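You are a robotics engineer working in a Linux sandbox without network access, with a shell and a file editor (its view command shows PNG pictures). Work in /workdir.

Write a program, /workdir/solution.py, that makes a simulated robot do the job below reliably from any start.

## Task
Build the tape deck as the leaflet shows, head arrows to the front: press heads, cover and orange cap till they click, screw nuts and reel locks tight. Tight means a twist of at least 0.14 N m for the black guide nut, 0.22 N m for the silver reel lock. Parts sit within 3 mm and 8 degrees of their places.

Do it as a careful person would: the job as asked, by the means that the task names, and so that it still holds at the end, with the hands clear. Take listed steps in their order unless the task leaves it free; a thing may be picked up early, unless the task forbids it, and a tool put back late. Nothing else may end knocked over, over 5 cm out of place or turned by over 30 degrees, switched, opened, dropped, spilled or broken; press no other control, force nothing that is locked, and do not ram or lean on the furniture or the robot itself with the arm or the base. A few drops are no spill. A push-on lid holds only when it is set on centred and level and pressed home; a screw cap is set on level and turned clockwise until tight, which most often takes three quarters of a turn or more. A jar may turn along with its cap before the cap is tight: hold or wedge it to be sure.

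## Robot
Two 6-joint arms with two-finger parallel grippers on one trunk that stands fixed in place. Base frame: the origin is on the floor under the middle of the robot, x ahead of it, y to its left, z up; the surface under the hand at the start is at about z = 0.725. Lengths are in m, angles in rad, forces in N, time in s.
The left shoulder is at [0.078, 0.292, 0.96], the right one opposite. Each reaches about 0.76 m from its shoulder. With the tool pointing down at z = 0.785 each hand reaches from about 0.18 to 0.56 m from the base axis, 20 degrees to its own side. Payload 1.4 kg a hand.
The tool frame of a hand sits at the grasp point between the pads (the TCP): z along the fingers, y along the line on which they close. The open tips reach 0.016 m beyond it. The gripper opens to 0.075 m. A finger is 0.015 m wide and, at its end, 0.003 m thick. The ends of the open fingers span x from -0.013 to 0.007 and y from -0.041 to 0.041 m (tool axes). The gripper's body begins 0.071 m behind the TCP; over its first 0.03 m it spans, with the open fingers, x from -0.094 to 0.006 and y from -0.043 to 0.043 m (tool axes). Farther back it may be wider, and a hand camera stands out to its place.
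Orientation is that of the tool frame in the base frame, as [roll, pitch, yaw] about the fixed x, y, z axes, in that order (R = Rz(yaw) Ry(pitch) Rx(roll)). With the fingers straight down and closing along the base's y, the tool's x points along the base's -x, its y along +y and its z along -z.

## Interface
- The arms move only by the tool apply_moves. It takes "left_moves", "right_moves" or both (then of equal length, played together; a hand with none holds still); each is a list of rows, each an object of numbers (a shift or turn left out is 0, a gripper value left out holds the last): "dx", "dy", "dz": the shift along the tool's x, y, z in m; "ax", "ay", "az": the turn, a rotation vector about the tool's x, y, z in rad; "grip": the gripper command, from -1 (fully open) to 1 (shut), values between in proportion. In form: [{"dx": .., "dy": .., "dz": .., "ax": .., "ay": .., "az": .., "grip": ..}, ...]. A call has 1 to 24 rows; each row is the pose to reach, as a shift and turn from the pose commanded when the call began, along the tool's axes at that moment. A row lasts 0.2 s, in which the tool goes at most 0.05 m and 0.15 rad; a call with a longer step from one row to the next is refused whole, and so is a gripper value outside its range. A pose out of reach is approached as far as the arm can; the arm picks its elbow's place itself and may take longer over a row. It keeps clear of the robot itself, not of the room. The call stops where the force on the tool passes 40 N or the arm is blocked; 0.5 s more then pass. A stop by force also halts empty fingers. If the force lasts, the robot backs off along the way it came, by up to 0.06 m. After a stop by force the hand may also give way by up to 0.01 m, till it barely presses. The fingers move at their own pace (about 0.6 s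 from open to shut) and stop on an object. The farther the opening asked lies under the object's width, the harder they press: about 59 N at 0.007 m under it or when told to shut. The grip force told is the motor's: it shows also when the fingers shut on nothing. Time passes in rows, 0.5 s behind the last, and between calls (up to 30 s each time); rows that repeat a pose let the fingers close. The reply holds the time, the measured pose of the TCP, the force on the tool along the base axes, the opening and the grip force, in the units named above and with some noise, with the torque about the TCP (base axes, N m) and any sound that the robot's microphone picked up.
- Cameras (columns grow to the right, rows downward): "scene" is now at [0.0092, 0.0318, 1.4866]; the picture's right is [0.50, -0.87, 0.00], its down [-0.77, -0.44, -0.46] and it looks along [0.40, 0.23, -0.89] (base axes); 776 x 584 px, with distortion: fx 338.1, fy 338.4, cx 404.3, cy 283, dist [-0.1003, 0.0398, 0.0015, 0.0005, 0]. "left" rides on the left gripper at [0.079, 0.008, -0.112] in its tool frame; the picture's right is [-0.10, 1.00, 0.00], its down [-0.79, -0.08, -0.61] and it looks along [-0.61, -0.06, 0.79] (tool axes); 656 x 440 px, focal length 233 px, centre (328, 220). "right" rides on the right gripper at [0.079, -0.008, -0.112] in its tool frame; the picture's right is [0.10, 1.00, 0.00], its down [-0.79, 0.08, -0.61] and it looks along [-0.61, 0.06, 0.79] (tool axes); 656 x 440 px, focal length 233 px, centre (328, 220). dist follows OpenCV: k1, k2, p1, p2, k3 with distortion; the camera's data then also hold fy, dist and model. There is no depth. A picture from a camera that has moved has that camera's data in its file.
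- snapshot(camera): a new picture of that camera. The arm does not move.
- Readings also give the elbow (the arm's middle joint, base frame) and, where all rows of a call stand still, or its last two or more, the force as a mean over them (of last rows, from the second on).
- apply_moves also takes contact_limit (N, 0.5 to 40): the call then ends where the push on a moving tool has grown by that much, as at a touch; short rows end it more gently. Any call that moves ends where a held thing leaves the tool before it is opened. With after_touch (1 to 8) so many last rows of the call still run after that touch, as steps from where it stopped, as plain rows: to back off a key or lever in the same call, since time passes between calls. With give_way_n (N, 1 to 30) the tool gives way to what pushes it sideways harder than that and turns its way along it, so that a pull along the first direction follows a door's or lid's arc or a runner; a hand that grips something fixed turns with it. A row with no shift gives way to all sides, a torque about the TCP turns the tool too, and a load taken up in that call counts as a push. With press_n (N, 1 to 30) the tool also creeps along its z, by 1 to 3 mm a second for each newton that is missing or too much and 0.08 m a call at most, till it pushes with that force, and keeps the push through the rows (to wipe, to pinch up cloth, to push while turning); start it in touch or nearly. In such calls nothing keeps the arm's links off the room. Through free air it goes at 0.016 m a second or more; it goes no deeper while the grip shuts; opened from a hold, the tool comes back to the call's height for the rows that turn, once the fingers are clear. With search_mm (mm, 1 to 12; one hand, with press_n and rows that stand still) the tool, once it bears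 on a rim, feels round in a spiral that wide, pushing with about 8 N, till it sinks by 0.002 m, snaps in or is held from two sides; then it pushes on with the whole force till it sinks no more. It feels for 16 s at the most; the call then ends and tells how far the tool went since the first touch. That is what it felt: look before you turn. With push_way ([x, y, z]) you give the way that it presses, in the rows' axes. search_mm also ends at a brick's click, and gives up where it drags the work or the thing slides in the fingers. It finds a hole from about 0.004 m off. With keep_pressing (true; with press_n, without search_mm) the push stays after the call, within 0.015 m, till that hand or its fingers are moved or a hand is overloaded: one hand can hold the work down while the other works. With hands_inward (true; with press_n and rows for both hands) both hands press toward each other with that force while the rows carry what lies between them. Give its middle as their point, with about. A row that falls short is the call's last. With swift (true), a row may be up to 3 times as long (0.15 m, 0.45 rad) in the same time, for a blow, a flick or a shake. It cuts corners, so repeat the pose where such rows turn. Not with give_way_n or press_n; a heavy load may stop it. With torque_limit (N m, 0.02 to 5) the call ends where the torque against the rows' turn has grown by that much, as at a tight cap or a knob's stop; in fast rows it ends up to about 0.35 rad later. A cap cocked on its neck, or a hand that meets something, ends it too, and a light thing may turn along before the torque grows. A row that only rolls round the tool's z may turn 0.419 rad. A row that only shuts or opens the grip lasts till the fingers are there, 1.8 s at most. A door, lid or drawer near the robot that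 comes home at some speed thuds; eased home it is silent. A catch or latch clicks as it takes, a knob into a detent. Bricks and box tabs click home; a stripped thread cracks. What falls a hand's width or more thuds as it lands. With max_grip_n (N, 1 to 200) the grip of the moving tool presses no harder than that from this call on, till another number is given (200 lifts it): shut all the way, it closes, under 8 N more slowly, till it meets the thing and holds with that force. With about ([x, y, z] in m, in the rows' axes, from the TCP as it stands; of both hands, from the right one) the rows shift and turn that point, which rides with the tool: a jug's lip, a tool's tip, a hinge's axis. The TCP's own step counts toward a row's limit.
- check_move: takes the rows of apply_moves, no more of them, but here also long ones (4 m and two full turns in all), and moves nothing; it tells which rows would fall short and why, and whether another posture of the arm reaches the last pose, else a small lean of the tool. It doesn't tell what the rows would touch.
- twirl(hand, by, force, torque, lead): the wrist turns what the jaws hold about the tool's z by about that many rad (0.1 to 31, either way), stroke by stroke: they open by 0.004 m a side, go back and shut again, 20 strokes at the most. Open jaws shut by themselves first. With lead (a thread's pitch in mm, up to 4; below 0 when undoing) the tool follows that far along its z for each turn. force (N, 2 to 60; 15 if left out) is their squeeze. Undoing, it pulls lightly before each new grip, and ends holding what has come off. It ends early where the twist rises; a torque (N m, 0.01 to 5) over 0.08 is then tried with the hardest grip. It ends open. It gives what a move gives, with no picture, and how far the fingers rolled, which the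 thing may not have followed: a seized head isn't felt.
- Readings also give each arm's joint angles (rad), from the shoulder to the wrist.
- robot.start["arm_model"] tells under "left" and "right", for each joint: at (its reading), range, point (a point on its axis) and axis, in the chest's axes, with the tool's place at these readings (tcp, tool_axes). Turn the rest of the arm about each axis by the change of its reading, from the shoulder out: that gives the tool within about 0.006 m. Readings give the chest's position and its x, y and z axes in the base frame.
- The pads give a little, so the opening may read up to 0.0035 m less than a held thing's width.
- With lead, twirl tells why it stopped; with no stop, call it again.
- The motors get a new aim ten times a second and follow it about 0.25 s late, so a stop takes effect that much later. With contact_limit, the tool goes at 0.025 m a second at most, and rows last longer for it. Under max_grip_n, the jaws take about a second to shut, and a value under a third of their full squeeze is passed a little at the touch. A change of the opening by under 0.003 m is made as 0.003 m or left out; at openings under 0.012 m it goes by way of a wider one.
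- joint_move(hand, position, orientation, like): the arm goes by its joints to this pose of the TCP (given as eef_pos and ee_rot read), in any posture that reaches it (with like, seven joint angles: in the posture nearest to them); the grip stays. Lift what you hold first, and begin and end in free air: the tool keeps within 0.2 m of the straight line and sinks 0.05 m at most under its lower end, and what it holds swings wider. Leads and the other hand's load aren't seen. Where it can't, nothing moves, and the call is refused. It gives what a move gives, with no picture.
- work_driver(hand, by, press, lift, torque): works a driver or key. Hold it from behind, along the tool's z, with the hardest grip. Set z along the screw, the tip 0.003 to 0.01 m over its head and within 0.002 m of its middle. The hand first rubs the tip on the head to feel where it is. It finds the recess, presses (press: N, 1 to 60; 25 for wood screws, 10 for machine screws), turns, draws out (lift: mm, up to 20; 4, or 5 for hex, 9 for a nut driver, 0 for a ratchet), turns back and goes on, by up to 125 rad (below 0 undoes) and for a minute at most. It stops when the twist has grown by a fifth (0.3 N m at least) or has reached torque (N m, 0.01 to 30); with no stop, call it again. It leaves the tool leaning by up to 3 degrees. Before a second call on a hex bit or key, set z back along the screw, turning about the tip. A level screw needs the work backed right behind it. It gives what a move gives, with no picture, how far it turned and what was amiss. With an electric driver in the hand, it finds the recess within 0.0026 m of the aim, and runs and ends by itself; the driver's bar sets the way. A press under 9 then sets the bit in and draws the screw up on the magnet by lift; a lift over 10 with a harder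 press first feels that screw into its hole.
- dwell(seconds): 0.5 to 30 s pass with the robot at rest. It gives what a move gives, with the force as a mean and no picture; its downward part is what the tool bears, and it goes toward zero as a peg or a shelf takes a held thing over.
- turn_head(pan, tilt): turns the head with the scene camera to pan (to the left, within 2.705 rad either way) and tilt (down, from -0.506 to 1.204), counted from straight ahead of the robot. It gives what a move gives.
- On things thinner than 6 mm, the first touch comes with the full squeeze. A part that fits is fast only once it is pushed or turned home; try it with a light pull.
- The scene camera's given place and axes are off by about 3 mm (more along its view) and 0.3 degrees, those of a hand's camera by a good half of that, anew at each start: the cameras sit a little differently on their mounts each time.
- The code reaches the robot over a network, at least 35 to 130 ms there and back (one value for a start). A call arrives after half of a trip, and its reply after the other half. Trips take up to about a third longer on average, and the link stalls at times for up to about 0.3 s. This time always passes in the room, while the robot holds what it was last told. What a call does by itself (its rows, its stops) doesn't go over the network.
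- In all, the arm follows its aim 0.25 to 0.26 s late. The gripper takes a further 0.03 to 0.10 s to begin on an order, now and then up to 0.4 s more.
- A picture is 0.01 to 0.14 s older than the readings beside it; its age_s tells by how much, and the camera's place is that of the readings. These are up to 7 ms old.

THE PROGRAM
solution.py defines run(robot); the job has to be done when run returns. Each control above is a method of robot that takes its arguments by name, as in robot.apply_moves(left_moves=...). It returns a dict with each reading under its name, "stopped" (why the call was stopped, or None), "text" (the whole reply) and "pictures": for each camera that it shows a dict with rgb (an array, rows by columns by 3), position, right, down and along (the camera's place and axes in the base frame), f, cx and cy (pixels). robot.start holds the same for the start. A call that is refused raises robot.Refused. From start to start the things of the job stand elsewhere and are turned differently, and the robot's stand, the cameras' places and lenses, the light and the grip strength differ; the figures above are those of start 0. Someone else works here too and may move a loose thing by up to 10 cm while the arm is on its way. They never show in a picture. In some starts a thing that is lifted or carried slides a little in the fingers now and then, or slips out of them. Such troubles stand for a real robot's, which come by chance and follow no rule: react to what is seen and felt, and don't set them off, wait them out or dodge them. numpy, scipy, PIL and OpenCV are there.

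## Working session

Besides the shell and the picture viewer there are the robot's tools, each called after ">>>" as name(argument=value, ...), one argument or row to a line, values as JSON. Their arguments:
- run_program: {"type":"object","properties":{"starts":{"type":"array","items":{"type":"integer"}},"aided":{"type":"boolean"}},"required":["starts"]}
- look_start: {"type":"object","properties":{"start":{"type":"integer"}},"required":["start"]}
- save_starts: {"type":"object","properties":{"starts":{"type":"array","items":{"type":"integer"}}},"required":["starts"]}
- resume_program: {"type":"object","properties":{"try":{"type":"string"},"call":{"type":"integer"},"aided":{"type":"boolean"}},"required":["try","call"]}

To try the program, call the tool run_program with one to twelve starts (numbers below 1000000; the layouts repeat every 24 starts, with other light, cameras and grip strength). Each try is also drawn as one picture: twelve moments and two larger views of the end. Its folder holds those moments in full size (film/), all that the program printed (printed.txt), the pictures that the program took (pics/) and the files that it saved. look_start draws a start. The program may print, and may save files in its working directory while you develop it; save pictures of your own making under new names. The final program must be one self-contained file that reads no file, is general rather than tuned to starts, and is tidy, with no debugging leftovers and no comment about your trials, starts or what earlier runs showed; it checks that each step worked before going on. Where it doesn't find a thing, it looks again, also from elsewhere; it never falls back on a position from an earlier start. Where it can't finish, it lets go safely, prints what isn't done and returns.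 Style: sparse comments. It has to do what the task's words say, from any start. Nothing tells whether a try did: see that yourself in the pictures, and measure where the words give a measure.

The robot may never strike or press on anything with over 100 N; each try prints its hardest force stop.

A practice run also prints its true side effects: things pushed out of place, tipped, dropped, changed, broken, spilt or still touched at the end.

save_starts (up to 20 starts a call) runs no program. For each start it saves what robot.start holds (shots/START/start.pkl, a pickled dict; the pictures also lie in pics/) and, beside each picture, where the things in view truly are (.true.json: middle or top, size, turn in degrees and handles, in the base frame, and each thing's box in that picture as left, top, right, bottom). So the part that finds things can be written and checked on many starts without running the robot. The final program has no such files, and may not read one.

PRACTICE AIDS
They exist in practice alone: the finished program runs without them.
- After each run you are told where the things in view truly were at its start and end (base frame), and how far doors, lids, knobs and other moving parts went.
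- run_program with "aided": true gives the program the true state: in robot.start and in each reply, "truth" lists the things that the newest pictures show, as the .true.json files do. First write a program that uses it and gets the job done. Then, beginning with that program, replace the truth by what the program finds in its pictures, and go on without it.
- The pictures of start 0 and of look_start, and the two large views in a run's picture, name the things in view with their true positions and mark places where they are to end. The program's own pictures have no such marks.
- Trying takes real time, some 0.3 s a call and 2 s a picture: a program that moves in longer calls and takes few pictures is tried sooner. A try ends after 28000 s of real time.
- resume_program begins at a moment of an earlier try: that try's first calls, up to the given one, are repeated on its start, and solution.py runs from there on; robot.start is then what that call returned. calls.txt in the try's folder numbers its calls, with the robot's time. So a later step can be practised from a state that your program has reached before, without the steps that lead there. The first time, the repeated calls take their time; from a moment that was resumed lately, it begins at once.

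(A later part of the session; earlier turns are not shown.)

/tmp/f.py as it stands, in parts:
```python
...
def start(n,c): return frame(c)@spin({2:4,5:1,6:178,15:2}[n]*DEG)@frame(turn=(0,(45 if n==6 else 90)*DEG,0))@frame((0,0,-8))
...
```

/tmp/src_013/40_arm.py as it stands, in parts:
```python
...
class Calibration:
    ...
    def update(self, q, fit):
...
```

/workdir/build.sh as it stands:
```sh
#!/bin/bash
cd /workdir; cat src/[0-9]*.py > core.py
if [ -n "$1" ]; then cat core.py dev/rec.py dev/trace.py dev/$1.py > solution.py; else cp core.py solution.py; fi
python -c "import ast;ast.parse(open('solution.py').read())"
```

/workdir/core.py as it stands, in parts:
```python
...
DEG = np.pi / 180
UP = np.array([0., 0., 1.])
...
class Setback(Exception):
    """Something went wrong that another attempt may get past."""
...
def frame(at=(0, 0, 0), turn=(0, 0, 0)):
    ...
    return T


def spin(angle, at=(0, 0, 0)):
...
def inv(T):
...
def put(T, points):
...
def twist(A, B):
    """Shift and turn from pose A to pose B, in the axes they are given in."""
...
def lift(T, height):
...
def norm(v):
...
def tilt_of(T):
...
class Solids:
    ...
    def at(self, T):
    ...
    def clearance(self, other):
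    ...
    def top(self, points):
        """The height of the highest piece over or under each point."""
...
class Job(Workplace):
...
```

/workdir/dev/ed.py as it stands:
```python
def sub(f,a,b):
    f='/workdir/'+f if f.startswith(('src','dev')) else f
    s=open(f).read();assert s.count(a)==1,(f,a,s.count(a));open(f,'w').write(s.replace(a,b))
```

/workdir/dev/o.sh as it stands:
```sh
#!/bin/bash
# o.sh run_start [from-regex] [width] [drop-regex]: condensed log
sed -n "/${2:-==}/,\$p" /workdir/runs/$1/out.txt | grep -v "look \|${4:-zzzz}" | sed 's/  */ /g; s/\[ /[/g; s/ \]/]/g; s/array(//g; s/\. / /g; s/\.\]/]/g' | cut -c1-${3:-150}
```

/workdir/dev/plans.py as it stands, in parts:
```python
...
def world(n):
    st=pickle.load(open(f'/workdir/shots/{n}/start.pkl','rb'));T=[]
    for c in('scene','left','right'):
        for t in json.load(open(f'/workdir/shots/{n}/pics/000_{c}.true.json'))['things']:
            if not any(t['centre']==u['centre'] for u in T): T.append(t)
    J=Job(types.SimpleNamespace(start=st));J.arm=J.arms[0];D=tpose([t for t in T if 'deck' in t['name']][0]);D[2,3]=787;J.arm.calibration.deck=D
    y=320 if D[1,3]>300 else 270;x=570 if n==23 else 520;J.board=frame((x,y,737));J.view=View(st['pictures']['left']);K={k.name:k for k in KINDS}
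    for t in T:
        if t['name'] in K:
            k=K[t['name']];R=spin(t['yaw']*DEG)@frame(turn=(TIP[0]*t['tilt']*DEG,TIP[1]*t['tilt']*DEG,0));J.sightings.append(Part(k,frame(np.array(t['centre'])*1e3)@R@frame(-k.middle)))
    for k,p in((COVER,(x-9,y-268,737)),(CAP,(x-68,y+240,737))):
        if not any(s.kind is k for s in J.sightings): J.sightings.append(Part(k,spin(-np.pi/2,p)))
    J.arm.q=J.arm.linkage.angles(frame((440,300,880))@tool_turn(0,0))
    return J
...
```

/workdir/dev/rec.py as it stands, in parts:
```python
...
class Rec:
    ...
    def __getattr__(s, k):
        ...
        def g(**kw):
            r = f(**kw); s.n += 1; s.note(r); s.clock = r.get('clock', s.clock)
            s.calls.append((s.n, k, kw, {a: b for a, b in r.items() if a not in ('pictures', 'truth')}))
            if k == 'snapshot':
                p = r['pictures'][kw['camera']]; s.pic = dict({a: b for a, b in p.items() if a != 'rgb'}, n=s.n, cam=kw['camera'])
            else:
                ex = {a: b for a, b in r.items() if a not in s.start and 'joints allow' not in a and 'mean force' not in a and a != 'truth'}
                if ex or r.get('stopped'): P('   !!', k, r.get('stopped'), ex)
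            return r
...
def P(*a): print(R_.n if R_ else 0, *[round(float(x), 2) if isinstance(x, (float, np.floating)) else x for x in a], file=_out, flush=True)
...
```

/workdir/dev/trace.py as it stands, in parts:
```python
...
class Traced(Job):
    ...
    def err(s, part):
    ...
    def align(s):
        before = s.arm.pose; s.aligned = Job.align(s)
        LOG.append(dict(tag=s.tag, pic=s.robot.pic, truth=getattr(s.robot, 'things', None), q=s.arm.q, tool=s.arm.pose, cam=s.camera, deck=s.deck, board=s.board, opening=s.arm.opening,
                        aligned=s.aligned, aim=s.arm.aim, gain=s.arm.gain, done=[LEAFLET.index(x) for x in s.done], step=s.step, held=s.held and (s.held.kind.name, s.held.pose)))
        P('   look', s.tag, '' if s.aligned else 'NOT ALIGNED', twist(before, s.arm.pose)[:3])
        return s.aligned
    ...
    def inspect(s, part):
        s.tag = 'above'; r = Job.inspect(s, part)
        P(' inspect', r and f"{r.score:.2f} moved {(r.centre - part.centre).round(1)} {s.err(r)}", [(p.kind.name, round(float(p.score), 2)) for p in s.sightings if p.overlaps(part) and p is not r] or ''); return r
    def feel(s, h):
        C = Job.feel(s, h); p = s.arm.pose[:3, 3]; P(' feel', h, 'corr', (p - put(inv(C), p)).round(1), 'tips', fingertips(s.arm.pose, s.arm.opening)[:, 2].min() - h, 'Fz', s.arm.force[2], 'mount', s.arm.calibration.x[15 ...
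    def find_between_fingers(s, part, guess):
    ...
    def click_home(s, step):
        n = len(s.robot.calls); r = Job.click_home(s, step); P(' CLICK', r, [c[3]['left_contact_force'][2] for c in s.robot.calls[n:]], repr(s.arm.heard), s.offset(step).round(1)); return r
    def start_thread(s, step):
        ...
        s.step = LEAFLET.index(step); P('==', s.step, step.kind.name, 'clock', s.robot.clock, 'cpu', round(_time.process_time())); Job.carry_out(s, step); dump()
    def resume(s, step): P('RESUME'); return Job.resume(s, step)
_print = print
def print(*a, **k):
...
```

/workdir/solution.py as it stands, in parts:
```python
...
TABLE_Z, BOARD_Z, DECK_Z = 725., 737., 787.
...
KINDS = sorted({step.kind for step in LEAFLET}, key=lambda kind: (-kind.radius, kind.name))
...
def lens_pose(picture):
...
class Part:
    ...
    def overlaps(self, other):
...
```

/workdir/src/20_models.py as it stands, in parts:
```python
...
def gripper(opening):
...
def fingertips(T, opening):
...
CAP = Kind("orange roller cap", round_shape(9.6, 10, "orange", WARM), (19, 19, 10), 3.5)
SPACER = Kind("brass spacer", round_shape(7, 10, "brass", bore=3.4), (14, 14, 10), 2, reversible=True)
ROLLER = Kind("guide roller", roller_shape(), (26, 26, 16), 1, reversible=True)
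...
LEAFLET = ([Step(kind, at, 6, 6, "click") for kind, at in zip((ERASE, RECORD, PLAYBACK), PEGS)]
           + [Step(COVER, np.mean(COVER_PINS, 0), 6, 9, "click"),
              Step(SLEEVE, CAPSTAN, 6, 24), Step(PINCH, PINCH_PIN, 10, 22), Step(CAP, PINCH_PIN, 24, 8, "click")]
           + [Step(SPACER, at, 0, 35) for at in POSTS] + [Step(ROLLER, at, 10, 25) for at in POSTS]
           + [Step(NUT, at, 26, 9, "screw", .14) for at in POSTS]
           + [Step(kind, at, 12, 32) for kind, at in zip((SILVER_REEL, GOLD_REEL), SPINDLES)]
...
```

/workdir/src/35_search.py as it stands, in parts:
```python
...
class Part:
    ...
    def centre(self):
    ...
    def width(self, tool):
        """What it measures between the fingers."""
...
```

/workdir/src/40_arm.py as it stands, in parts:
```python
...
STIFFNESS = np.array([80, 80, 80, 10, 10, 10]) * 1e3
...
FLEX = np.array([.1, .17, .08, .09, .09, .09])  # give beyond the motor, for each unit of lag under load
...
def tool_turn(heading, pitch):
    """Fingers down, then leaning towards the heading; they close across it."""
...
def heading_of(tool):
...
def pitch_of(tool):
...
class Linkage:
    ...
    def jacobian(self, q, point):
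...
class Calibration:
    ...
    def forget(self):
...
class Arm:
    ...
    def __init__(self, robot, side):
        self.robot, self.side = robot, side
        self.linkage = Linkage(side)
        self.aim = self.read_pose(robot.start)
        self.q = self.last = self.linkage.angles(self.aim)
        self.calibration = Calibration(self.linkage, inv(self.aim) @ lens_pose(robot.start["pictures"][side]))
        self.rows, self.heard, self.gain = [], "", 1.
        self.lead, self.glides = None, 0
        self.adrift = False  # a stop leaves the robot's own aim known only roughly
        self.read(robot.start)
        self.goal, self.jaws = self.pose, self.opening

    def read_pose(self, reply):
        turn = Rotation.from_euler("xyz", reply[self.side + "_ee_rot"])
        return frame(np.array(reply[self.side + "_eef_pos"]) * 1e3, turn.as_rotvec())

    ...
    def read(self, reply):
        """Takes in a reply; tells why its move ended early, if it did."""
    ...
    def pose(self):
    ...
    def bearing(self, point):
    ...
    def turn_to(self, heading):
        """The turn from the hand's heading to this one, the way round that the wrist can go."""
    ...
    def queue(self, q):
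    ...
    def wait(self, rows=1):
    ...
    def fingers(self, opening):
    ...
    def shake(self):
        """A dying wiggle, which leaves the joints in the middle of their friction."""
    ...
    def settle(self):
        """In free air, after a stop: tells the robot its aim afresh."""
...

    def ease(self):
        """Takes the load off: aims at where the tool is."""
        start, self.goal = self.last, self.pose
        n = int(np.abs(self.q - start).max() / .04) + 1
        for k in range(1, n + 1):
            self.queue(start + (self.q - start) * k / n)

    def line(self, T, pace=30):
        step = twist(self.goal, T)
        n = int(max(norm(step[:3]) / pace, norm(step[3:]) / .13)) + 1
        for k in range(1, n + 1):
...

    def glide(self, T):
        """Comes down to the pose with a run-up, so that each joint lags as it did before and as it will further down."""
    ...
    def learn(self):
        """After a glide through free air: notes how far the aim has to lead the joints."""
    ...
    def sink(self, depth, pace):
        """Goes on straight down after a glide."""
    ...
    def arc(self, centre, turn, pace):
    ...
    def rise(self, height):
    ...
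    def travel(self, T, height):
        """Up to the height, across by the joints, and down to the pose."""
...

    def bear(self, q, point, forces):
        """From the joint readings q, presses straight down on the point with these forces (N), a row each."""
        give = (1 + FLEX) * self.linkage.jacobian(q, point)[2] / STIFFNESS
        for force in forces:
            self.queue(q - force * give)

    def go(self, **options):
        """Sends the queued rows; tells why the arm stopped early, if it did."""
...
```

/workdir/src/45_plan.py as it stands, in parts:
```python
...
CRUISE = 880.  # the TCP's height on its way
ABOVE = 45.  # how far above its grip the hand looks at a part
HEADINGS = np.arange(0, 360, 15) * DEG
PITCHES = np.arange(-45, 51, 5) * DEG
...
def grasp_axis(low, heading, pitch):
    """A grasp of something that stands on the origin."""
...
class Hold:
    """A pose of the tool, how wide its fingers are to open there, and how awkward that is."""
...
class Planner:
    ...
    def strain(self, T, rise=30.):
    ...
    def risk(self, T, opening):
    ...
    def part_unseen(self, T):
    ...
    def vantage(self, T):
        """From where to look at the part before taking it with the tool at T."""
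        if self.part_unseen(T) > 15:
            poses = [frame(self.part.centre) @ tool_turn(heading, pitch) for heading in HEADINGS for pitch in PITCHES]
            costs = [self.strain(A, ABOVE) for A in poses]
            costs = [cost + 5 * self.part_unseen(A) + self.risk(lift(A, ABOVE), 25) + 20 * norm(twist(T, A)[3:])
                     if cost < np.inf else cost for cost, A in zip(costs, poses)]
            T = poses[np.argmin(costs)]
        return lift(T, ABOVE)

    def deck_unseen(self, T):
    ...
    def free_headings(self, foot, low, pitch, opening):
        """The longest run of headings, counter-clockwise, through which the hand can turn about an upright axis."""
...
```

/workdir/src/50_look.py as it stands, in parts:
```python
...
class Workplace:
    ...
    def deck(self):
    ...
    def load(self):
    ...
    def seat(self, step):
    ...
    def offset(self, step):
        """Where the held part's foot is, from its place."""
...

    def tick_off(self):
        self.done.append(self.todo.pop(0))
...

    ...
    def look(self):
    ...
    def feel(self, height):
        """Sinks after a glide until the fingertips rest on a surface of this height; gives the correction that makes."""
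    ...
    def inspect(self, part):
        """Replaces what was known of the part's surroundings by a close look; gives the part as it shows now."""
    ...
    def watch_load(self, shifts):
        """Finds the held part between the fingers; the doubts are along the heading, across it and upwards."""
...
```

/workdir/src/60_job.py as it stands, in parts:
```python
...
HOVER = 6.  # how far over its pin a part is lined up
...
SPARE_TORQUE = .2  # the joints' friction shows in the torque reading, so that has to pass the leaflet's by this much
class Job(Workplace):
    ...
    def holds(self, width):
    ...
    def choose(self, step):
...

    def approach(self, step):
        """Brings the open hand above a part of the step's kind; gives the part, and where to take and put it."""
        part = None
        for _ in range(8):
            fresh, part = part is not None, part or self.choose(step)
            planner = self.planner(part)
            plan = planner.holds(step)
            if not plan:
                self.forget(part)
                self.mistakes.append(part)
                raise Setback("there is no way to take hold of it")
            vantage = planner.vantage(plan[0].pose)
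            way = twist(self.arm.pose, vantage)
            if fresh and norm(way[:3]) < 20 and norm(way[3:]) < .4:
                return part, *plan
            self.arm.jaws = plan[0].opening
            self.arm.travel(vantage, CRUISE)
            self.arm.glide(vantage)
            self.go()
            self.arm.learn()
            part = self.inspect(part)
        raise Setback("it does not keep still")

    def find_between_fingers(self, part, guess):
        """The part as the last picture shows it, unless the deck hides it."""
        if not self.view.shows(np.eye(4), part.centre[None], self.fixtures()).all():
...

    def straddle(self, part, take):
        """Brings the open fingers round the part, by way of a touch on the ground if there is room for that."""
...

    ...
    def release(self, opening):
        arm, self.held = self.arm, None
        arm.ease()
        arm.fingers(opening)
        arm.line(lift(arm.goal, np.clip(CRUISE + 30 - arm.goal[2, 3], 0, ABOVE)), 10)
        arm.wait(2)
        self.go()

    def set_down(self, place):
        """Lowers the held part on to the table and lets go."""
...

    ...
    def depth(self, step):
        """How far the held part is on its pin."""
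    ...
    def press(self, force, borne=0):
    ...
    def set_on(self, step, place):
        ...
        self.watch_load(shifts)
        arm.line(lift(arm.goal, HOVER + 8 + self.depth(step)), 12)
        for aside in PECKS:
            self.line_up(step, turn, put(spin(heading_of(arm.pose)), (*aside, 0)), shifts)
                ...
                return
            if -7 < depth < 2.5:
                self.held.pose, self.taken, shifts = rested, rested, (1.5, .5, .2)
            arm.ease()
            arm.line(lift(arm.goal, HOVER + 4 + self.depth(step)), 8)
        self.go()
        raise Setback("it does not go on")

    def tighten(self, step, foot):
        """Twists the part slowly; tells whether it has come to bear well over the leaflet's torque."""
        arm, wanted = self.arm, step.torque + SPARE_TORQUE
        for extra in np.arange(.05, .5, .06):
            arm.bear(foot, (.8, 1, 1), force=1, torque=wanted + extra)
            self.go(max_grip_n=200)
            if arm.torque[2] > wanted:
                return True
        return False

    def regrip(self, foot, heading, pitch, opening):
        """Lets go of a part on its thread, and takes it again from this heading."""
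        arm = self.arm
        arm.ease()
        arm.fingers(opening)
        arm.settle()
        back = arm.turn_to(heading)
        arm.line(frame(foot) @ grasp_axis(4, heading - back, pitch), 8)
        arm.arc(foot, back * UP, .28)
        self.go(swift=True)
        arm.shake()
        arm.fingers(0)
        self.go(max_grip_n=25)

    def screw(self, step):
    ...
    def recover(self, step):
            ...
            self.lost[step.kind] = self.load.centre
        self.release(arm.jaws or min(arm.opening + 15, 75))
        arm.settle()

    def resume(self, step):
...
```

```bash
cd /workdir && grep -h "CLICK True" runs/01[34]_*/out.txt | cut -c1-120; dev/o.sh 014_start7 "== 0" 150 "between\|  load\|!!\|inspect" | head -30
```

```text
178  CLICK True [12.8, -1.5] 'snap' [ 0.1  0.7 -0.5]
46  CLICK True [13.2, 18.4, -1.0] 'snap' [-0.3  0.8  0.7]
71  CLICK True [12.6, 18.5, -0.1] 'snap' [-1.   0.1  0.9]
97  CLICK True [11.9, 17.5, -0.5] 'snap' [-1.1  0.5  0.8]
131  CLICK True [13.8, 19.6, 25.5, 0.2] 'snap' [ 0.1 -0.4 -0.3]
25 == 0 black erase head clock 69.7 cpu 20
28 plan True [514 535 748] pitch 5 take 28 36 [28 71 -49 -30 -2 -15] place 33 36 [5 33 7 -49 -1 -4]
30 feel 737.0 corr [-0 0.2 0.5] tips -0.06 Fz 2.7 mount [-0.1 -1 1.4]
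34 picked 16.8 tips 12.34
43 PECK 3 [0 0] depth 0.08 off [-0.2 0.2] F [0.8 0.5 3.8] t-e [-0.2 -0.3 -0.6] yaw -0 tilt 0/0
46 CLICK True [13.2, 18.4, -1.0] 'snap' [-0.3 0.8 0.7]
48 SITS 1.0 [0 0.1 0.5] 0 truth ([0 , 0 , 0.5]), 0, 0)
48 == 1 red record head clock 112.0 cpu 21
50 plan True [517 604 748] pitch 20 take 28 40 [37 68 -43 -41 -17 -53] place 47 40 [-2 29 14 -46 19 93]
52 feel 737.0 corr [0 0.3 0.6] tips -0.12 Fz 2.4 mount [-0.2 -1.1 1.3]
60 picked 20.7 tips 8.16
68 PECK 2 [0 0] depth -0.25 off [-1.2 -0.1] F [0 0.4 4.2] t-e [0.6 -0.1 -1.2] yaw -1 tilt 1/0
71 CLICK True [12.6, 18.5, -0.1] 'snap' [-1 0.1 0.9]
73 SITS 0.95 [-0.3 -0 0.9] 0 truth ([-0 , 0 , -0.5]), -1, 0)
73 == 2 green playback head clock 157.4 cpu 23
75 plan True [513 483 748] pitch 0 take 23 40 [29 61 -27 -37 -0 71] place 36 40 [3 30 15 -48 -0 88]
77 feel 737.0 corr [-0.1 -0 -0.2] tips 0.04 Fz 4.1 mount [-0.3 -1.1 0.9]
81 picked 20.7 tips 6.71
94 PECK 5 [0 0] depth 0.39 off [-1 -0.9] F [0.4 0.5 5.2] t-e [-0.2 -0.2 -0.4] yaw 1 tilt 0/0
97 CLICK True [11.9, 17.5, -0.5] 'snap' [-1.1 0.5 0.8]
99 SITS 0.99 [-0.2 0 0.8] 0 truth ([0 , -0 , 0.5]), 0, 0)
99 == 3 head cover clock 198.2 cpu 24
102 plan True [515 -6 753] pitch 15 take 40 50 [-34 70 -49 -33 -13 -54] place 39 56 [1 28 14 -45 -16 -90]
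112 picked 37.2 tips 14.61
127 PECK 6 [0 0] depth 7.95 off [0.4 -2.1] F [-0.4 2.4 6.7] tilt 1
131 CLICK True [13.8, 19.6, 25.5, 0.2] 'snap' [0.1 -0.4 -0.3]
133 SITS 0.93 [0 -0 0.9] 180 truth None
135 PRINT todo 0
135 END 261.5 25.07
```

```bash
cd /workdir && python - <<'E'
import sys;sys.path.insert(0,'dev')
from ed import sub
sub('src/20_models.py','(14, 14, 10), 2, reversible=True)','(14, 14, 10), 3.5, reversible=True)')
s=open('src/40_arm.py').read();a=s.index('    def ease(self)');b=s.index('    def line(self, T, pace');s=s[:a]+s[b:];open('src/40_arm.py','w').write(s)
sub('src/40_arm.py','''    def bear(self, q, point, forces):
        """From the joint readings q, presses straight down on the point with these forces (N), a row each."""
        give = (1 + FLEX) * self.linkage.jacobian(q, point)[2] / STIFFNESS
        for force in forces:
            self.queue(q - force * give)
''','''    def press(self, point, force):
        """Bears straight down on the point with this force (N), and eases off again."""
        give = force * (1 + FLEX) * self.linkage.jacobian(self.q, point)[2] / STIFFNESS
        for share in (.3, .6, .85, 1, 1, 1, .7, .4, .2, .05):
            self.queue(self.q - share * give)
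        self.goal = self.pose
''')
J='src/60_job.py'
s=open(J).read()
def swap(first,nxt,new):
    global s
    a=s.index('    def '+first+'(');b=s.index('    def '+nxt+'(');s=s[:a]+new.lstrip('\n')+'\n'+s[b:]
swap('approach','find_between_fingers','''
    def approach(self, step):
        """Brings the open hand above a part of the step's kind; gives the part, and where to take and put it."""
        part, looks = None, 0
        for _ in range(24):
            if part is None:
                part, looks = self.choose(step), 0
            planner = self.planner(part)
            plan = planner.holds(step)
            vantage = planner.vantage(plan[0].pose if plan else None)
            if vantage is None or looks > (4 if plan else 0):
                self.give_up(part)
                part = None
                continue
            way = twist(self.arm.pose, vantage)
            if looks and norm(way[:3]) < 20 + 10 * (looks - 1) and norm(way[3:]) < .4 + .2 * (looks - 1):
                return part, *plan
            self.arm.jaws = plan[0].opening if plan else 40
            self.arm.travel(vantage, CRUISE)
            self.arm.glide(vantage)
            self.go()
            self.arm.learn()
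            part, looks = self.inspect(part), looks + 1
        raise Setback("none is found that can be taken")
''')
swap('straddle','set_down','''
    def straddle(self, part, take, touch):
        """Brings the open fingers round the part; a touch on the ground first tells their height."""
        arm, grip = self.arm, frame(-part.centre) @ take.pose
        tips = fingertips(take.pose, take.opening)
        ground = self.ground().top(tips).max()
        lowered = gripper(take.opening).at(lift(take.pose, ground - tips[:, 2].min()))
        touch = touch and part.kind.radius < 30 and lowered.clearance(self.planner(part).things) > 3
        for k in range(4):
            wanted = frame(part.centre) @ grip
            arm.line(lift(wanted, 24), 12)
            arm.glide(lift(wanted, 24))
            if touch:
                part, touch = self.find_between_fingers(part, Part(part.kind, self.feel(ground) @ part.pose)), False
                continue
            arm.sink(24, 6)
            self.look()
            arm.learn()
            part = self.find_between_fingers(part, part)
            miss = twist(arm.pose, frame(part.centre) @ grip)[:3] @ spin(heading_of(grip))[:3, :3]
            if (np.abs(miss - (0, 0, .4)) < (2.2, 3, 1.6 + .3 * k)).all():
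                break
        return part

    def pick(self, part, take):
        """Shuts the fingers on the part, again if they have come too high or too low on it, and lifts it."""
        arm, grip = self.arm, frame(-part.centre) @ take.pose
        clear = fingertips(take.pose, take.opening)[:, 2].min() - part.low
        arm.jaws = take.opening
        arm.line(lift(take.pose, ABOVE))
        for k in range(4):
            part = self.straddle(part, Hold(frame(part.centre) @ grip, take.opening), k == 0)
            arm.fingers(0)
            self.go(max_grip_n=200)
            tips = fingertips(arm.pose, arm.opening)[:, 2].min() - part.low
            if self.holds(part.width(arm.pose)) and min(clear, 3.5) - 2.3 < tips < clear + 3.5:
                break
            arm.fingers(take.opening)
        else:
            raise Setback("the fingers do not get a good hold of it")
        self.forget(part)
        centred = frame(-put(inv(arm.pose), part.centre)[1] * arm.pose[:3, 1]) @ part.pose
        self.held = Part(part.kind, inv(self.camera) @ centred)
        self.taken = self.held.pose
        self.look()
        self.watch_load((1.5, .6, .5))
        self.taken = self.held.pose
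        arm.line(lift(arm.goal, 25), 10)

    def release(self, opening):
        arm, self.held = self.arm, None
        arm.fingers(opening)
        arm.line(lift(arm.goal, np.clip(CRUISE + 30 - arm.goal[2, 3], 0, ABOVE)), 10)
        arm.wait(2)
        self.go()
''')
swap('peck','set_on','''
    def aim_at_depth(self, step, depth, pace):
        """Aims straight up or down, at where the held part would be so far on its pin."""
        arm = self.arm
        arm.line(lift(arm.goal, arm.pose[2, 3] - arm.goal[2, 3] + self.depth(step) - depth), pace)

    def peck(self, step):
        self.arm.sink((7 if step.fixing else 10) - self.depth(step), 2.5)
        self.go()
        return self.depth(step)

    def click_home(self, step):
        """Presses harder and harder; tells whether the part has clicked."""
        arm = self.arm
        arm.heard = ""
        for force in (21, 27, 32):
            arm.press(self.load.centre, force)
            stopped = arm.go()
            if "snap" in arm.heard:
                self.clicked = step
                return True
            if stopped or force > 25 and self.depth(step) < 1.5:
                break
        return False

    def start_thread(self, step):
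        """Turns the part as far as the hand can go; tells whether it then holds against a light pull."""
        arm, foot = self.arm, self.seat(step)[:3, 3]
        headings = self.planner().free_headings(foot, step.kind.tips + 4, pitch_of(arm.pose), step.kind.size[0])
        span = np.clip(-arm.turn_to(headings[0]), 0, 3.3) if headings else 0
        arm.arc(foot, -span * UP, .14)
        self.aim_at_depth(step, -18, 4)
        arm.wait()
        self.go()
        if self.depth(step) > -7:
            arm.line(lift(arm.goal, -18), 9)
            return True
        arm.arc(foot, span * UP, .14)
        self.go()
        return False

    def lower(self, step):
        """Takes the part down its pin; tells whether it has come to its seat."""
        self.arm.sink(self.arm.goal[2, 3] - self.arm.pose[2, 3] + self.offset(step)[2] + 4, 5)
        self.go()
        if self.offset(step)[2] > 3:
            self.arm.press(self.load.centre, 8)
            self.go()
        return self.offset(step)[2] < 3.5
''')
swap('tighten','screw','''
    def tighten(self, step, foot):
        """Twists the part in growing steps; tells whether it has come to bear well over the leaflet's torque."""
        for turn in np.arange(1.5, 6, .6) * DEG:
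            self.arm.arc(foot, -turn * UP, turn / 2.5)
            if self.arm.go(max_grip_n=200):
                break
            if self.arm.torque[2] > step.torque + SPARE_TORQUE:
                return True
        return False

    def regrip(self, foot, heading, pitch, opening):
        """Lets go of a part on its thread, and takes it again from this heading."""
        arm = self.arm
        arm.fingers(opening)
        arm.settle()
        back = arm.turn_to(heading)
        arm.line(frame(foot) @ grasp_axis(4, heading - back, pitch), 8)
        arm.arc(foot, back * UP, .28)
        self.go(swift=True)
        arm.shake()
        arm.fingers(0)
        self.go(max_grip_n=25)
''')
open(J,'w').write(s)
sub(J,'''            if -7 < depth < 2.5:
                self.held.pose, self.taken, shifts = rested, rested, (1.5, .5, .2)
            arm.ease()
            arm.line(lift(arm.goal, HOVER + 4 + self.depth(step)), 8)
''','''            self.aim_at_depth(step, -HOVER - 6, 8)
            arm.settle()
            if -7 < depth < 5.5:
                self.held.pose, self.taken, shifts = rested, rested, (1.5, .5, .2)
''')
sub(J,'''        arm.line(lift(arm.goal, HOVER + 8 + self.depth(step)), 12)
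''','''        self.aim_at_depth(step, -HOVER - 8, 12)
''')
sub(J,'''            arm.ease()
            arm.rise(CRUISE)
            arm.settle()
            return''','''            return''')
sub(J,'''        self.release(arm.jaws or min(arm.opening + 15, 75))
        arm.settle()
''','''        self.release(arm.jaws or min(arm.opening + 15, 75))
''')
sub('src/50_look.py','''    def tick_off(self):''','''    def give_up(self, part):
        self.forget(part)
        self.mistakes.append(part)

    def tick_off(self):''')
sub('src/45_plan.py','''        """From where to look at the part before taking it with the tool at T."""
        if self.part_unseen(T) > 15:
            poses = [frame(self.part.centre) @ tool_turn(heading, pitch) for heading in HEADINGS for pitch in PITCHES]
            costs = [self.strain(A, ABOVE) for A in poses]
            costs = [cost + 5 * self.part_unseen(A) + self.risk(lift(A, ABOVE), 25) + 20 * norm(twist(T, A)[3:])
                     if cost < np.inf else cost for cost, A in zip(costs, poses)]
            T = poses[np.argmin(costs)]
        return lift(T, ABOVE)
''','''        """From where to look at the part before taking it with the tool at T, if that is known; None if out of reach."""
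        if T is not None and self.part_unseen(T) <= 15:
            return lift(T, ABOVE)
        turn = tool_turn(self.arm.bearing(self.part.centre), 0) if T is None else T
        poses = [frame(self.part.centre) @ tool_turn(heading, pitch) for heading in HEADINGS for pitch in PITCHES]
        costs = [self.strain(A, ABOVE) for A in poses]
        costs = [cost + 5 * self.part_unseen(A) + self.risk(lift(A, ABOVE), 40) + 20 * norm(twist(turn, A)[3:])
                 if cost < np.inf else cost for cost, A in zip(costs, poses)]
        return lift(poses[np.argmin(costs)], ABOVE) if min(costs) < np.inf else None
''')
E
grep -n "ease\|bear(" src/*; cat > /tmp/p.py <<'E'
import sys;sys.path.insert(0,'/workdir/dev')
import plans
from plans import *
for n,tilt,yaw in ((2,90,4),(5,90,1),(6,45,178),(15,90,2),(2,90,60),(15,90,90)):
    J=world(n);p=[p for p in J.sightings if not p.upright][0];c=p.centre;p.pose=frame(c)@spin(yaw*DEG)@frame(turn=(0,tilt*DEG,0))@frame((0,0,-8));p.__dict__.pop('solids',None)
    t0=time.time();pl=J.planner(p);r=pl.holds(LEAFLET[9]);cal=J.arm.calibration
    if r: take,place,d=r;print(n,pl.slack,'pitch',round(pitch_of(take.pose)/DEG),round(pitch_of(place.pose)/DEG),'head',round(heading_of(take.pose)/DEG),round(take.cost),round(place.cost),take.opening,'tips',(fingertips(take.pose,40)[:,2].min()-725).round(1),'tilt after',round(tilt_of(place.pose@inv(take.pose)@p.pose)/DEG),place.pose[:3,3].round(),pl.part_unseen(take.pose),round(time.time()-t0,1))
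    else: print(n,None)
E
./build.sh; python /tmp/p.py
```

```text
src/40_arm.py:286:        """Bears straight down on the point with this force (N), and eases off again."""
src/60_job.py:110:    def release(self, opening):
src/60_job.py:128:        self.release(place.opening)
src/60_job.py:279:                return self.release(opening)
src/60_job.py:307:        self.release(place.opening)
src/60_job.py:321:        self.release(arm.jaws or min(arm.opening + 15, 75))
2 0 pitch 45 -40 head 4 37 29 44.0 tips 2.1 tilt after 175 [270. 406. 744.] 0.0 2.5
5 0 pitch 50 -40 head 1 38 30 44.0 tips 2.1 tilt after 180 [270. 356. 744.] 0.0 1.6
6 0 pitch 40 -5 head -2 52 22 44.0 tips 2.3 tilt after 0 [301. 100. 744.] 0.0 1.7
15 0 pitch 45 -40 head 2 39 29 44.0 tips 2.1 tilt after 175 [270. 194. 744.] 0.0 1.4
2 0 pitch 45 -40 head 60 58 29 33.0 tips 2.1 tilt after 175 [270. 406. 744.] 0.0 1.7
15 0 pitch 45 -40 head -90 54 29 33.0 tips 2.1 tilt after 5 [270. 194. 744.] 0.0 1.4
```

```bash
cd /workdir && python - <<'E'
import sys;sys.path.insert(0,'dev')
from ed import sub
sub('dev/rec.py',"""and a != 'truth'}
                if ex or r.get('stopped'): P('   !!', k, r.get('stopped'), ex)""","""and a != 'truth' and a != 'stops so far' and not a.startswith('stopped')}
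                if ex or r.get('stopped'): P('   !!', k[:5], str(r.get('stopped') or '').split('(left hand):')[-1][:60], str(ex or '')[:150])""")
sub('dev/trace.py',"""    def resume(s, step)""","""    def give_up(s, part): P(' GIVEUP', part.score, part.centre.round(), round(tilt_of(part.pose) / DEG)); Job.give_up(s, part)
    def resume(s, step)""")
sub('dev/trace.py',"""'mount', s.arm.calibration.x[15:18].round(1));""","""'mount', s.arm.calibration.x[15:18].round(1), 'deck', s.deck[2, 3], tilt_of(s.deck) / DEG);""")
sub('dev/trace.py',"""r and f"{r.score:.2f} moved {(r.centre - part.centre).round(1)} {s.err(r)}",""","""r and f"{r.score:.2f} moved {(r.centre - part.centre).round(1)} {s.err(r)}" or f"None at {part.centre.round()} was {part.score:.2f}",""")
sub('dev/trace.py',"""[c[3]['left_contact_force'][2] for c in s.robot.calls[n:]], repr""","""len(s.robot.calls) - n, repr""")
E
cat > dev/sm.py <<'E'
# sm.py run...: one line per step
import sys,re,glob
for run in sys.argv[1:]:
  for d in sorted(glob.glob(f'/workdir/runs/{run}*'),key=lambda d:int(d.split('start')[1])):
    T=open(d+'/out.txt').read();parts=re.split(r'\n\d+ == ',T);out=[]
    for p in parts[1:]:
        i=p.split()[0];n=lambda w:len(re.findall(w,p));s=''
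        for tag,w,norm in(('i',' inspect ',2),('g','GIVEUP',0),('S','SURVEY',0),('P',' picked ',1),('k',' PECK ',1),('T','TIGHTEN',1),('R','RESUME',0),('x','NOT ALIGNED',99),('F','passed its limit',0),('L','left the tool',0),('H',"heard': '(?!snap'})",0),('O','ORIENT',0)):
            if n(w)>norm: s+=f'{tag}{n(w)}'
        if s: out.append(f'{i}:{s}')
    end=re.findall(r'END (\S+) (\S+)',T);todo=re.findall(r'todo (\d+)',T)
    print(d.split('/')[-1],'todo',todo,end,'CRASH' if 'Traceback' in T else '',' '.join(out))
    for m in re.findall(r'(\d+) PRINT (?!todo)(.*)',T): print('     ',m[0],re.sub(r'stopped in row.*?hand\):','',m[1])[:90])
E
./build.sh full
```

```text
(no output)
```

>>> run_program(
  starts=[2,3,11],
  aided=true,
)

```text
start 2: the program ran to its end; ended at 32 s after 12 calls; force stops 0; side effects: pb deck base is still touched; picture: runs/017_start2/film.png
truly, at the start (base frame, m): bare tape deck middle [0.51, 0.27, 0.784], turned -90.0 degrees; brass spacer middle [0.408, 0.706, 0.73], turned 107.0 degrees; guide roller middle [0.348, 0.506, 0.738], turned 94.0 degrees; brass spacer middle [0.314, 0.059, 0.73], turned 112.0 degrees; guide roller middle [0.352, -0.111, 0.733], turned 88.0 degrees; capstan sleeve middle [0.453, 0.058, 0.748], turned -90.0 degrees; rubber pinch roller middle [0.453, 0.007, 0.744], turned -90.0 degrees; full silver reel middle [0.605, 0.538, 0.748], turned -90.0 degrees; empty gold reel middle [0.605, 0.002, 0.748], turned -90.0 degrees; black guide nut middle [0.398, 0.591, 0.743], turned -90.0 degrees; silver reel lock middle [0.455, 0.592, 0.744], turned -90.0 degrees; black guide nut middle [0.398, -0.051, 0.743], turned -90.0 degrees; silver reel lock middle [0.455, -0.052, 0.744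], turned -90.0 degrees; black erase head middle [0.51, 0.537, 0.747], turned -78.0 degrees; red record head middle [0.51, 0.589, 0.747], turned -105.0 degrees; green playback head middle [0.51, 0.485, 0.747], turned -82.0 degrees
truly, at the end (base frame, m): bare tape deck middle [0.51, 0.27, 0.784], turned -90.0 degrees; brass spacer middle [0.408, 0.706, 0.73], turned 107.0 degrees; brass spacer middle [0.314, 0.059, 0.73], turned 112.0 degrees; guide roller middle [0.352, -0.111, 0.733], turned 88.0 degrees; capstan sleeve middle [0.453, 0.058, 0.748], turned -90.0 degrees; rubber pinch roller middle [0.453, 0.007, 0.744], turned -90.0 degrees; full silver reel middle [0.605, 0.538, 0.748], turned -90.0 degrees; empty gold reel middle [0.605, 0.002, 0.748], turned -90.0 degrees; black guide nut middle [0.398, -0.051, 0.743], turned -90.0 degrees; silver reel lock middle [0.455, -0.052, 0.744], turned -90.0 degrees; head cover middle [0.511, 0.002, 0.751], turned -90.0 degrees; tape deck parts board middle [0.52, 0.27, 0.731], turned -90.0 degrees; tape deck leaflet middle [0.807, 0.238, 0.858], turned -90.0 degrees; blue synth plug middle [0.511, -0.126, 0.744], turned 0.0 degrees; blue synth plug middle [0.474, -0.126, 0.744], turned 0.0 degrees; green synth plug middle [0.549, -0.126, 0.744], turned 0.0 degrees
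ion.py", line 1396, in feel
    arm.calibration.touched(arm.q, tips[tips[:, 2].argmin()], height, height > BOARD_Z + 5)
    ~~~~~~~~~~~~~~~~~~~~~~~^^^^^^^^^^^^^^^^^^^^^^^^^^^^^^^^^^^^^^^^^^^^^^^^^^^^^^^^^^^^^^^^
  File "solution.py", line 883, in touched
    row[self.DECK] = -on_deck * np.r_[UP, np.cross(point - self.deck[:3, 3], UP)]
                     ^^^^^^^^
TypeError: The numpy boolean negative, the `-` operator, is not supported, use the `~` operator or the logical_not function instead.

start 3: the program ran to its end; ended at 32 s after 12 calls; force stops 0; side effects: pb deck base is still touched; picture: runs/017_start3/film.png
truly, at the start (base frame, m): bare tape deck middle [0.51, 0.27, 0.784], turned -90.0 degrees; brass spacer middle [0.359, 0.599, 0.73], turned 143.0 degrees; guide roller middle [0.315, 0.643, 0.733], turned 24.0 degrees; brass spacer middle [0.374, 0.057, 0.742], turned 159.0 degrees; guide roller middle [0.342, -0.031, 0.733], turned -35.0 degrees; capstan sleeve middle [0.655, 0.094, 0.748], turned 96.0 degrees; rubber pinch roller middle [0.453, 0.007, 0.744], turned -90.0 degrees; full silver reel middle [0.605, 0.538, 0.748], turned -90.0 degrees; empty gold reel middle [0.605, 0.002, 0.748], turned -90.0 degrees; black guide nut middle [0.398, 0.591, 0.743], turned -90.0 degrees; silver reel lock middle [0.455, 0.592, 0.744], turned -90.0 degrees; black guide nut middle [0.407, -0.041, 0.743], turned -105.0 degrees; silver reel lock middle [0.455, -0.052, 0.744], turned -90.0 degrees; black erase head middle [0.51, 0.537, 0.747], turned -78.0 degrees; red record head middle [0.51, 0.589, 0.747], turned -105.0 degrees; green playback head middle [0.505, 0.472, 0.747], turned 89.0 degrees
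truly, at the end (base frame, m): bare tape deck middle [0.51, 0.27, 0.784], turned -90.0 degrees; guide roller middle [0.315, 0.643, 0.733], turned 24.0 degrees; brass spacer middle [0.374, 0.057, 0.742], turned 159.0 degrees; guide roller middle [0.342, -0.031, 0.733], turned -35.0 degrees; capstan sleeve middle [0.655, 0.094, 0.748], turned 96.0 degrees; rubber pinch roller middle [0.453, 0.007, 0.744], turned -90.0 degrees; full silver reel middle [0.605, 0.538, 0.748], turned -90.0 degrees; empty gold reel middle [0.605, 0.002, 0.748], turned -90.0 degrees; black guide nut middle [0.407, -0.041, 0.743], turned -105.0 degrees; silver reel lock middle [0.455, -0.052, 0.744], turned -90.0 degrees; green playback head middle [0.505, 0.472, 0.747], turned 89.0 degrees; head cover middle [0.511, 0.002, 0.751], turned -90.0 degrees; tape deck parts board middle [0.52, 0.27, 0.731], turned -90.0 degrees; tape deck leaflet middle [0.791, 0.359, 0.858], turned -92.0 degrees; blue synth plug middle [0.511, -0.126, 0.744], turned 0.0 degrees; blue synth plug middle [0.474, -0.126, 0.744], turned 0.0 degrees
ion.py", line 1396, in feel
    arm.calibration.touched(arm.q, tips[tips[:, 2].argmin()], height, height > BOARD_Z + 5)
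    ~~~~~~~~~~~~~~~~~~~~~~~^^^^^^^^^^^^^^^^^^^^^^^^^^^^^^^^^^^^^^^^^^^^^^^^^^^^^^^^^^^^^^^^
  File "solution.py", line 883, in touched
    row[self.DECK] = -on_deck * np.r_[UP, np.cross(point - self.deck[:3, 3], UP)]
                     ^^^^^^^^
TypeError: The numpy boolean negative, the `-` operator, is not supported, use the `~` operator or the logical_not function instead.

start 11: the program ran to its end; ended at 35 s after 12 calls; force stops 0; side effects: pb deck base is still touched; picture: runs/017_start11/film.png
truly, at the start (base frame, m): bare tape deck middle [0.491, 0.364, 0.782], turned 0.0 degrees; brass spacer middle [0.308, 0.518, 0.73], turned 2.0 degrees; guide roller middle [0.302, 0.657, 0.733], turned 51.0 degrees; brass spacer middle [0.274, 0.132, 0.73], turned -105.0 degrees; guide roller middle [0.347, 0.155, 0.733], turned 81.0 degrees; capstan sleeve middle [0.453, 0.108, 0.748], turned -90.0 degrees; rubber pinch roller middle [0.457, 0.151, 0.744], turned 116.0 degrees; full silver reel middle [0.605, 0.588, 0.748], turned -90.0 degrees; empty gold reel middle [0.605, 0.052, 0.748], turned -90.0 degrees; black guide nut middle [0.398, 0.641, 0.743], turned -90.0 degrees; silver reel lock middle [0.455, 0.642, 0.744], turned -90.0 degrees; black guide nut middle [0.398, -0.001, 0.743], turned -90.0 degrees; silver reel lock middle [0.455, -0.002, 0.744], turned -90.0 degrees; black erase head middle [0.51, 0.587, 0.747], turned -78.0 degrees; red record head middle [0.51, 0.639, 0.747], turned -105.0 degrees; green playback head middle [0.51, 0.535, 0.747], turned -82.0 degrees
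truly, at the end (base frame, m): bare tape deck middle [0.491, 0.364, 0.782], turned 0.0 degrees; guide roller middle [0.302, 0.657, 0.733], turned 51.0 degrees; brass spacer middle [0.274, 0.132, 0.73], turned -105.0 degrees; guide roller middle [0.347, 0.155, 0.733], turned 81.0 degrees; capstan sleeve middle [0.453, 0.108, 0.748], turned -90.0 degrees; rubber pinch roller middle [0.457, 0.151, 0.744], turned 116.0 degrees; full silver reel middle [0.605, 0.588, 0.748], turned -90.0 degrees; empty gold reel middle [0.605, 0.052, 0.748], turned -90.0 degrees; black guide nut middle [0.398, -0.001, 0.743], turned -90.0 degrees; silver reel lock middle [0.455, -0.002, 0.744], turned -90.0 degrees; black erase head middle [0.51, 0.587, 0.747], turned -78.0 degrees; green playback head middle [0.51, 0.535, 0.747], turned -82.0 degrees; head cover middle [0.511, 0.052, 0.751], turned -90.0 degrees; tape deck parts board middle [0.52, 0.32, 0.731], turned -90.0 degrees; tape deck leaflet middle [0.792, 0.324, 0.858], turned -89.0 degrees; blue synth plug middle [0.474, -0.076, 0.744], turned 0.0 degrees
ion.py", line 1396, in feel
    arm.calibration.touched(arm.q, tips[tips[:, 2].argmin()], height, height > BOARD_Z + 5)
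    ~~~~~~~~~~~~~~~~~~~~~~~^^^^^^^^^^^^^^^^^^^^^^^^^^^^^^^^^^^^^^^^^^^^^^^^^^^^^^^^^^^^^^^^
  File "solution.py", line 883, in touched
    row[self.DECK] = -on_deck * np.r_[UP, np.cross(point - self.deck[:3, 3], UP)]
                     ^^^^^^^^
TypeError: The numpy boolean negative, the `-` operator, is not supported, use the `~` operator or the logical_not function instead.
```

```bash
cd /workdir && python - <<'E'
import sys;sys.path.insert(0,'dev')
from ed import sub
sub('src/40_arm.py','''        row[self.DECK] = -on_deck * np.r_[UP, np.cross(point - self.deck[:3, 3], UP)]
''','''        if on_deck:
            row[self.DECK] = -np.r_[UP, np.cross(point - self.deck[:3, 3], UP)]
''')
E
cat > dev/smoke.py <<'E'
# mock robot, stubbed vision: only catches Python errors in the motion code
import sys,os,random,types;sys.path.insert(0,'/workdir/dev');os.chdir('/tmp')
import plans,pickle,numpy as np
g={};exec(open('/workdir/solution.py').read(),g);globals().update({k:v for k,v in g.items() if k[:2]!='__'})
n=int(sys.argv[1]);W=plans.world(n);st=pickle.load(open(f'/workdir/shots/{n}/start.pkl','rb'));random.seed(n);K={k.name:k for k in KINDS}
class Fake:
    Refused=KeyError;start=st
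    def __init__(s): s.T={h:frame(np.array(st[h+'_eef_pos'])*1e3,Rotation.from_euler('xyz',st[h+'_ee_rot']).as_rotvec()) for h in('left','right')};s.m=inv(s.T['left'])@lens_pose(st['pictures']['left']);s.gap=.075;s.stop=0
    def rep(s,stopped=None):
        r={k:v for k,v in st.items() if k!='pictures'};r.update(stopped=stopped,heard='snap' if random.random()<.6 else None,left_finger_gap=s.gap,left_ft_torque=[0,0,random.random()*.5])
        for h,T in s.T.items():
            A=T.copy();A[2,3]=max(A[2,3],s.floor) if h=='left' else A[2,3];r[h+'_eef_pos']=list(A[:3,3]/1e3);r[h+'_ee_rot']=list(Rotation.from_matrix(T[:3,:3]).as_euler('xyz'))
        return r
    floor=0
    def apply_moves(s,left_moves=None,right_moves=None,**k):
        h='left' if left_moves else 'right';w=(left_moves or right_moves)[-1];s.T[h]=s.T[h]@frame(np.array([w['dx'],w['dy'],w['dz']])*1e3,(w['ax'],w['ay'],w['az']));s.gap=max(.0375*(1-w['grip']),.012)
        return s.rep('force' if random.random()<s.stop else None)
    def joint_move(s,hand,position,orientation,like): s.T[hand]=frame(np.array(position)*1e3,Rotation.from_euler('xyz',orientation).as_rotvec());return s.rep()
    def snapshot(s,camera):
        p=dict(st['pictures'][camera])
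        if camera=='left': C=s.T['left']@s.m;p.update(position=C[:3,3]/1e3,right=C[:3,0],down=C[:3,1],along=C[:3,2])
        return dict(pictures={camera:p})
F=Fake();Job.align=lambda s:True;Job.holds=lambda s,w:random.random()<.97;Job.find_between_fingers=lambda s,p,q:p
Job.watch_load=lambda s,x:None
Job.sitting=lambda s,step:Part(step.kind,s.seat(step),float(s.tried is step and random.random()<.9))
def inspect(s,p): s.look();return p
Job.inspect=inspect;Job.tried=None;so=Job.set_on
def set_on(s,step,place): s.tried=step;so(s,step,place)
Job.set_on=set_on;Job.scan=lambda s,v,b,f,kinds,thorough=False:s.sightings.extend(Part(K[p.kind.name],p.pose,.9) for p in W.sightings if K[p.kind.name] in kinds and not any(q.overlaps(p) for q in s.sightings))
def orient(s): s.arm=s.arms[0];s.board=W.board;s.arm.calibration.deck=W.deck;s.look()
Job.orient=orient;fd=Job.feel_deck
def feel_deck(s):
    F.floor=DECK_Z+12;fd(s);F.floor=0;F.stop=.02
Job.feel_deck=feel_deck
for p in W.sightings:
    if not p.upright: p.pose=frame(p.centre*(1,1,0)+(0,0,725));p.__dict__.pop('solids',None)
run(F)
E
./build.sh; timeout 500 python dev/smoke.py 0 2>&1 | tail -12;  ./build.sh full; timeout 200 python dev/smoke.py 2 2>&1 | tail -5
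```

```text
brass spacer: force
guide roller: it does not sit on its place
guide roller: force
black guide nut: force
black guide nut: it does not go on
silver reel lock: it does not go on
silver reel lock: force
The deck is built.
silver reel lock: it does not go on
silver reel lock: force
silver reel lock: it does not go on
silver reel lock: it has come off its thread
todo 0
```

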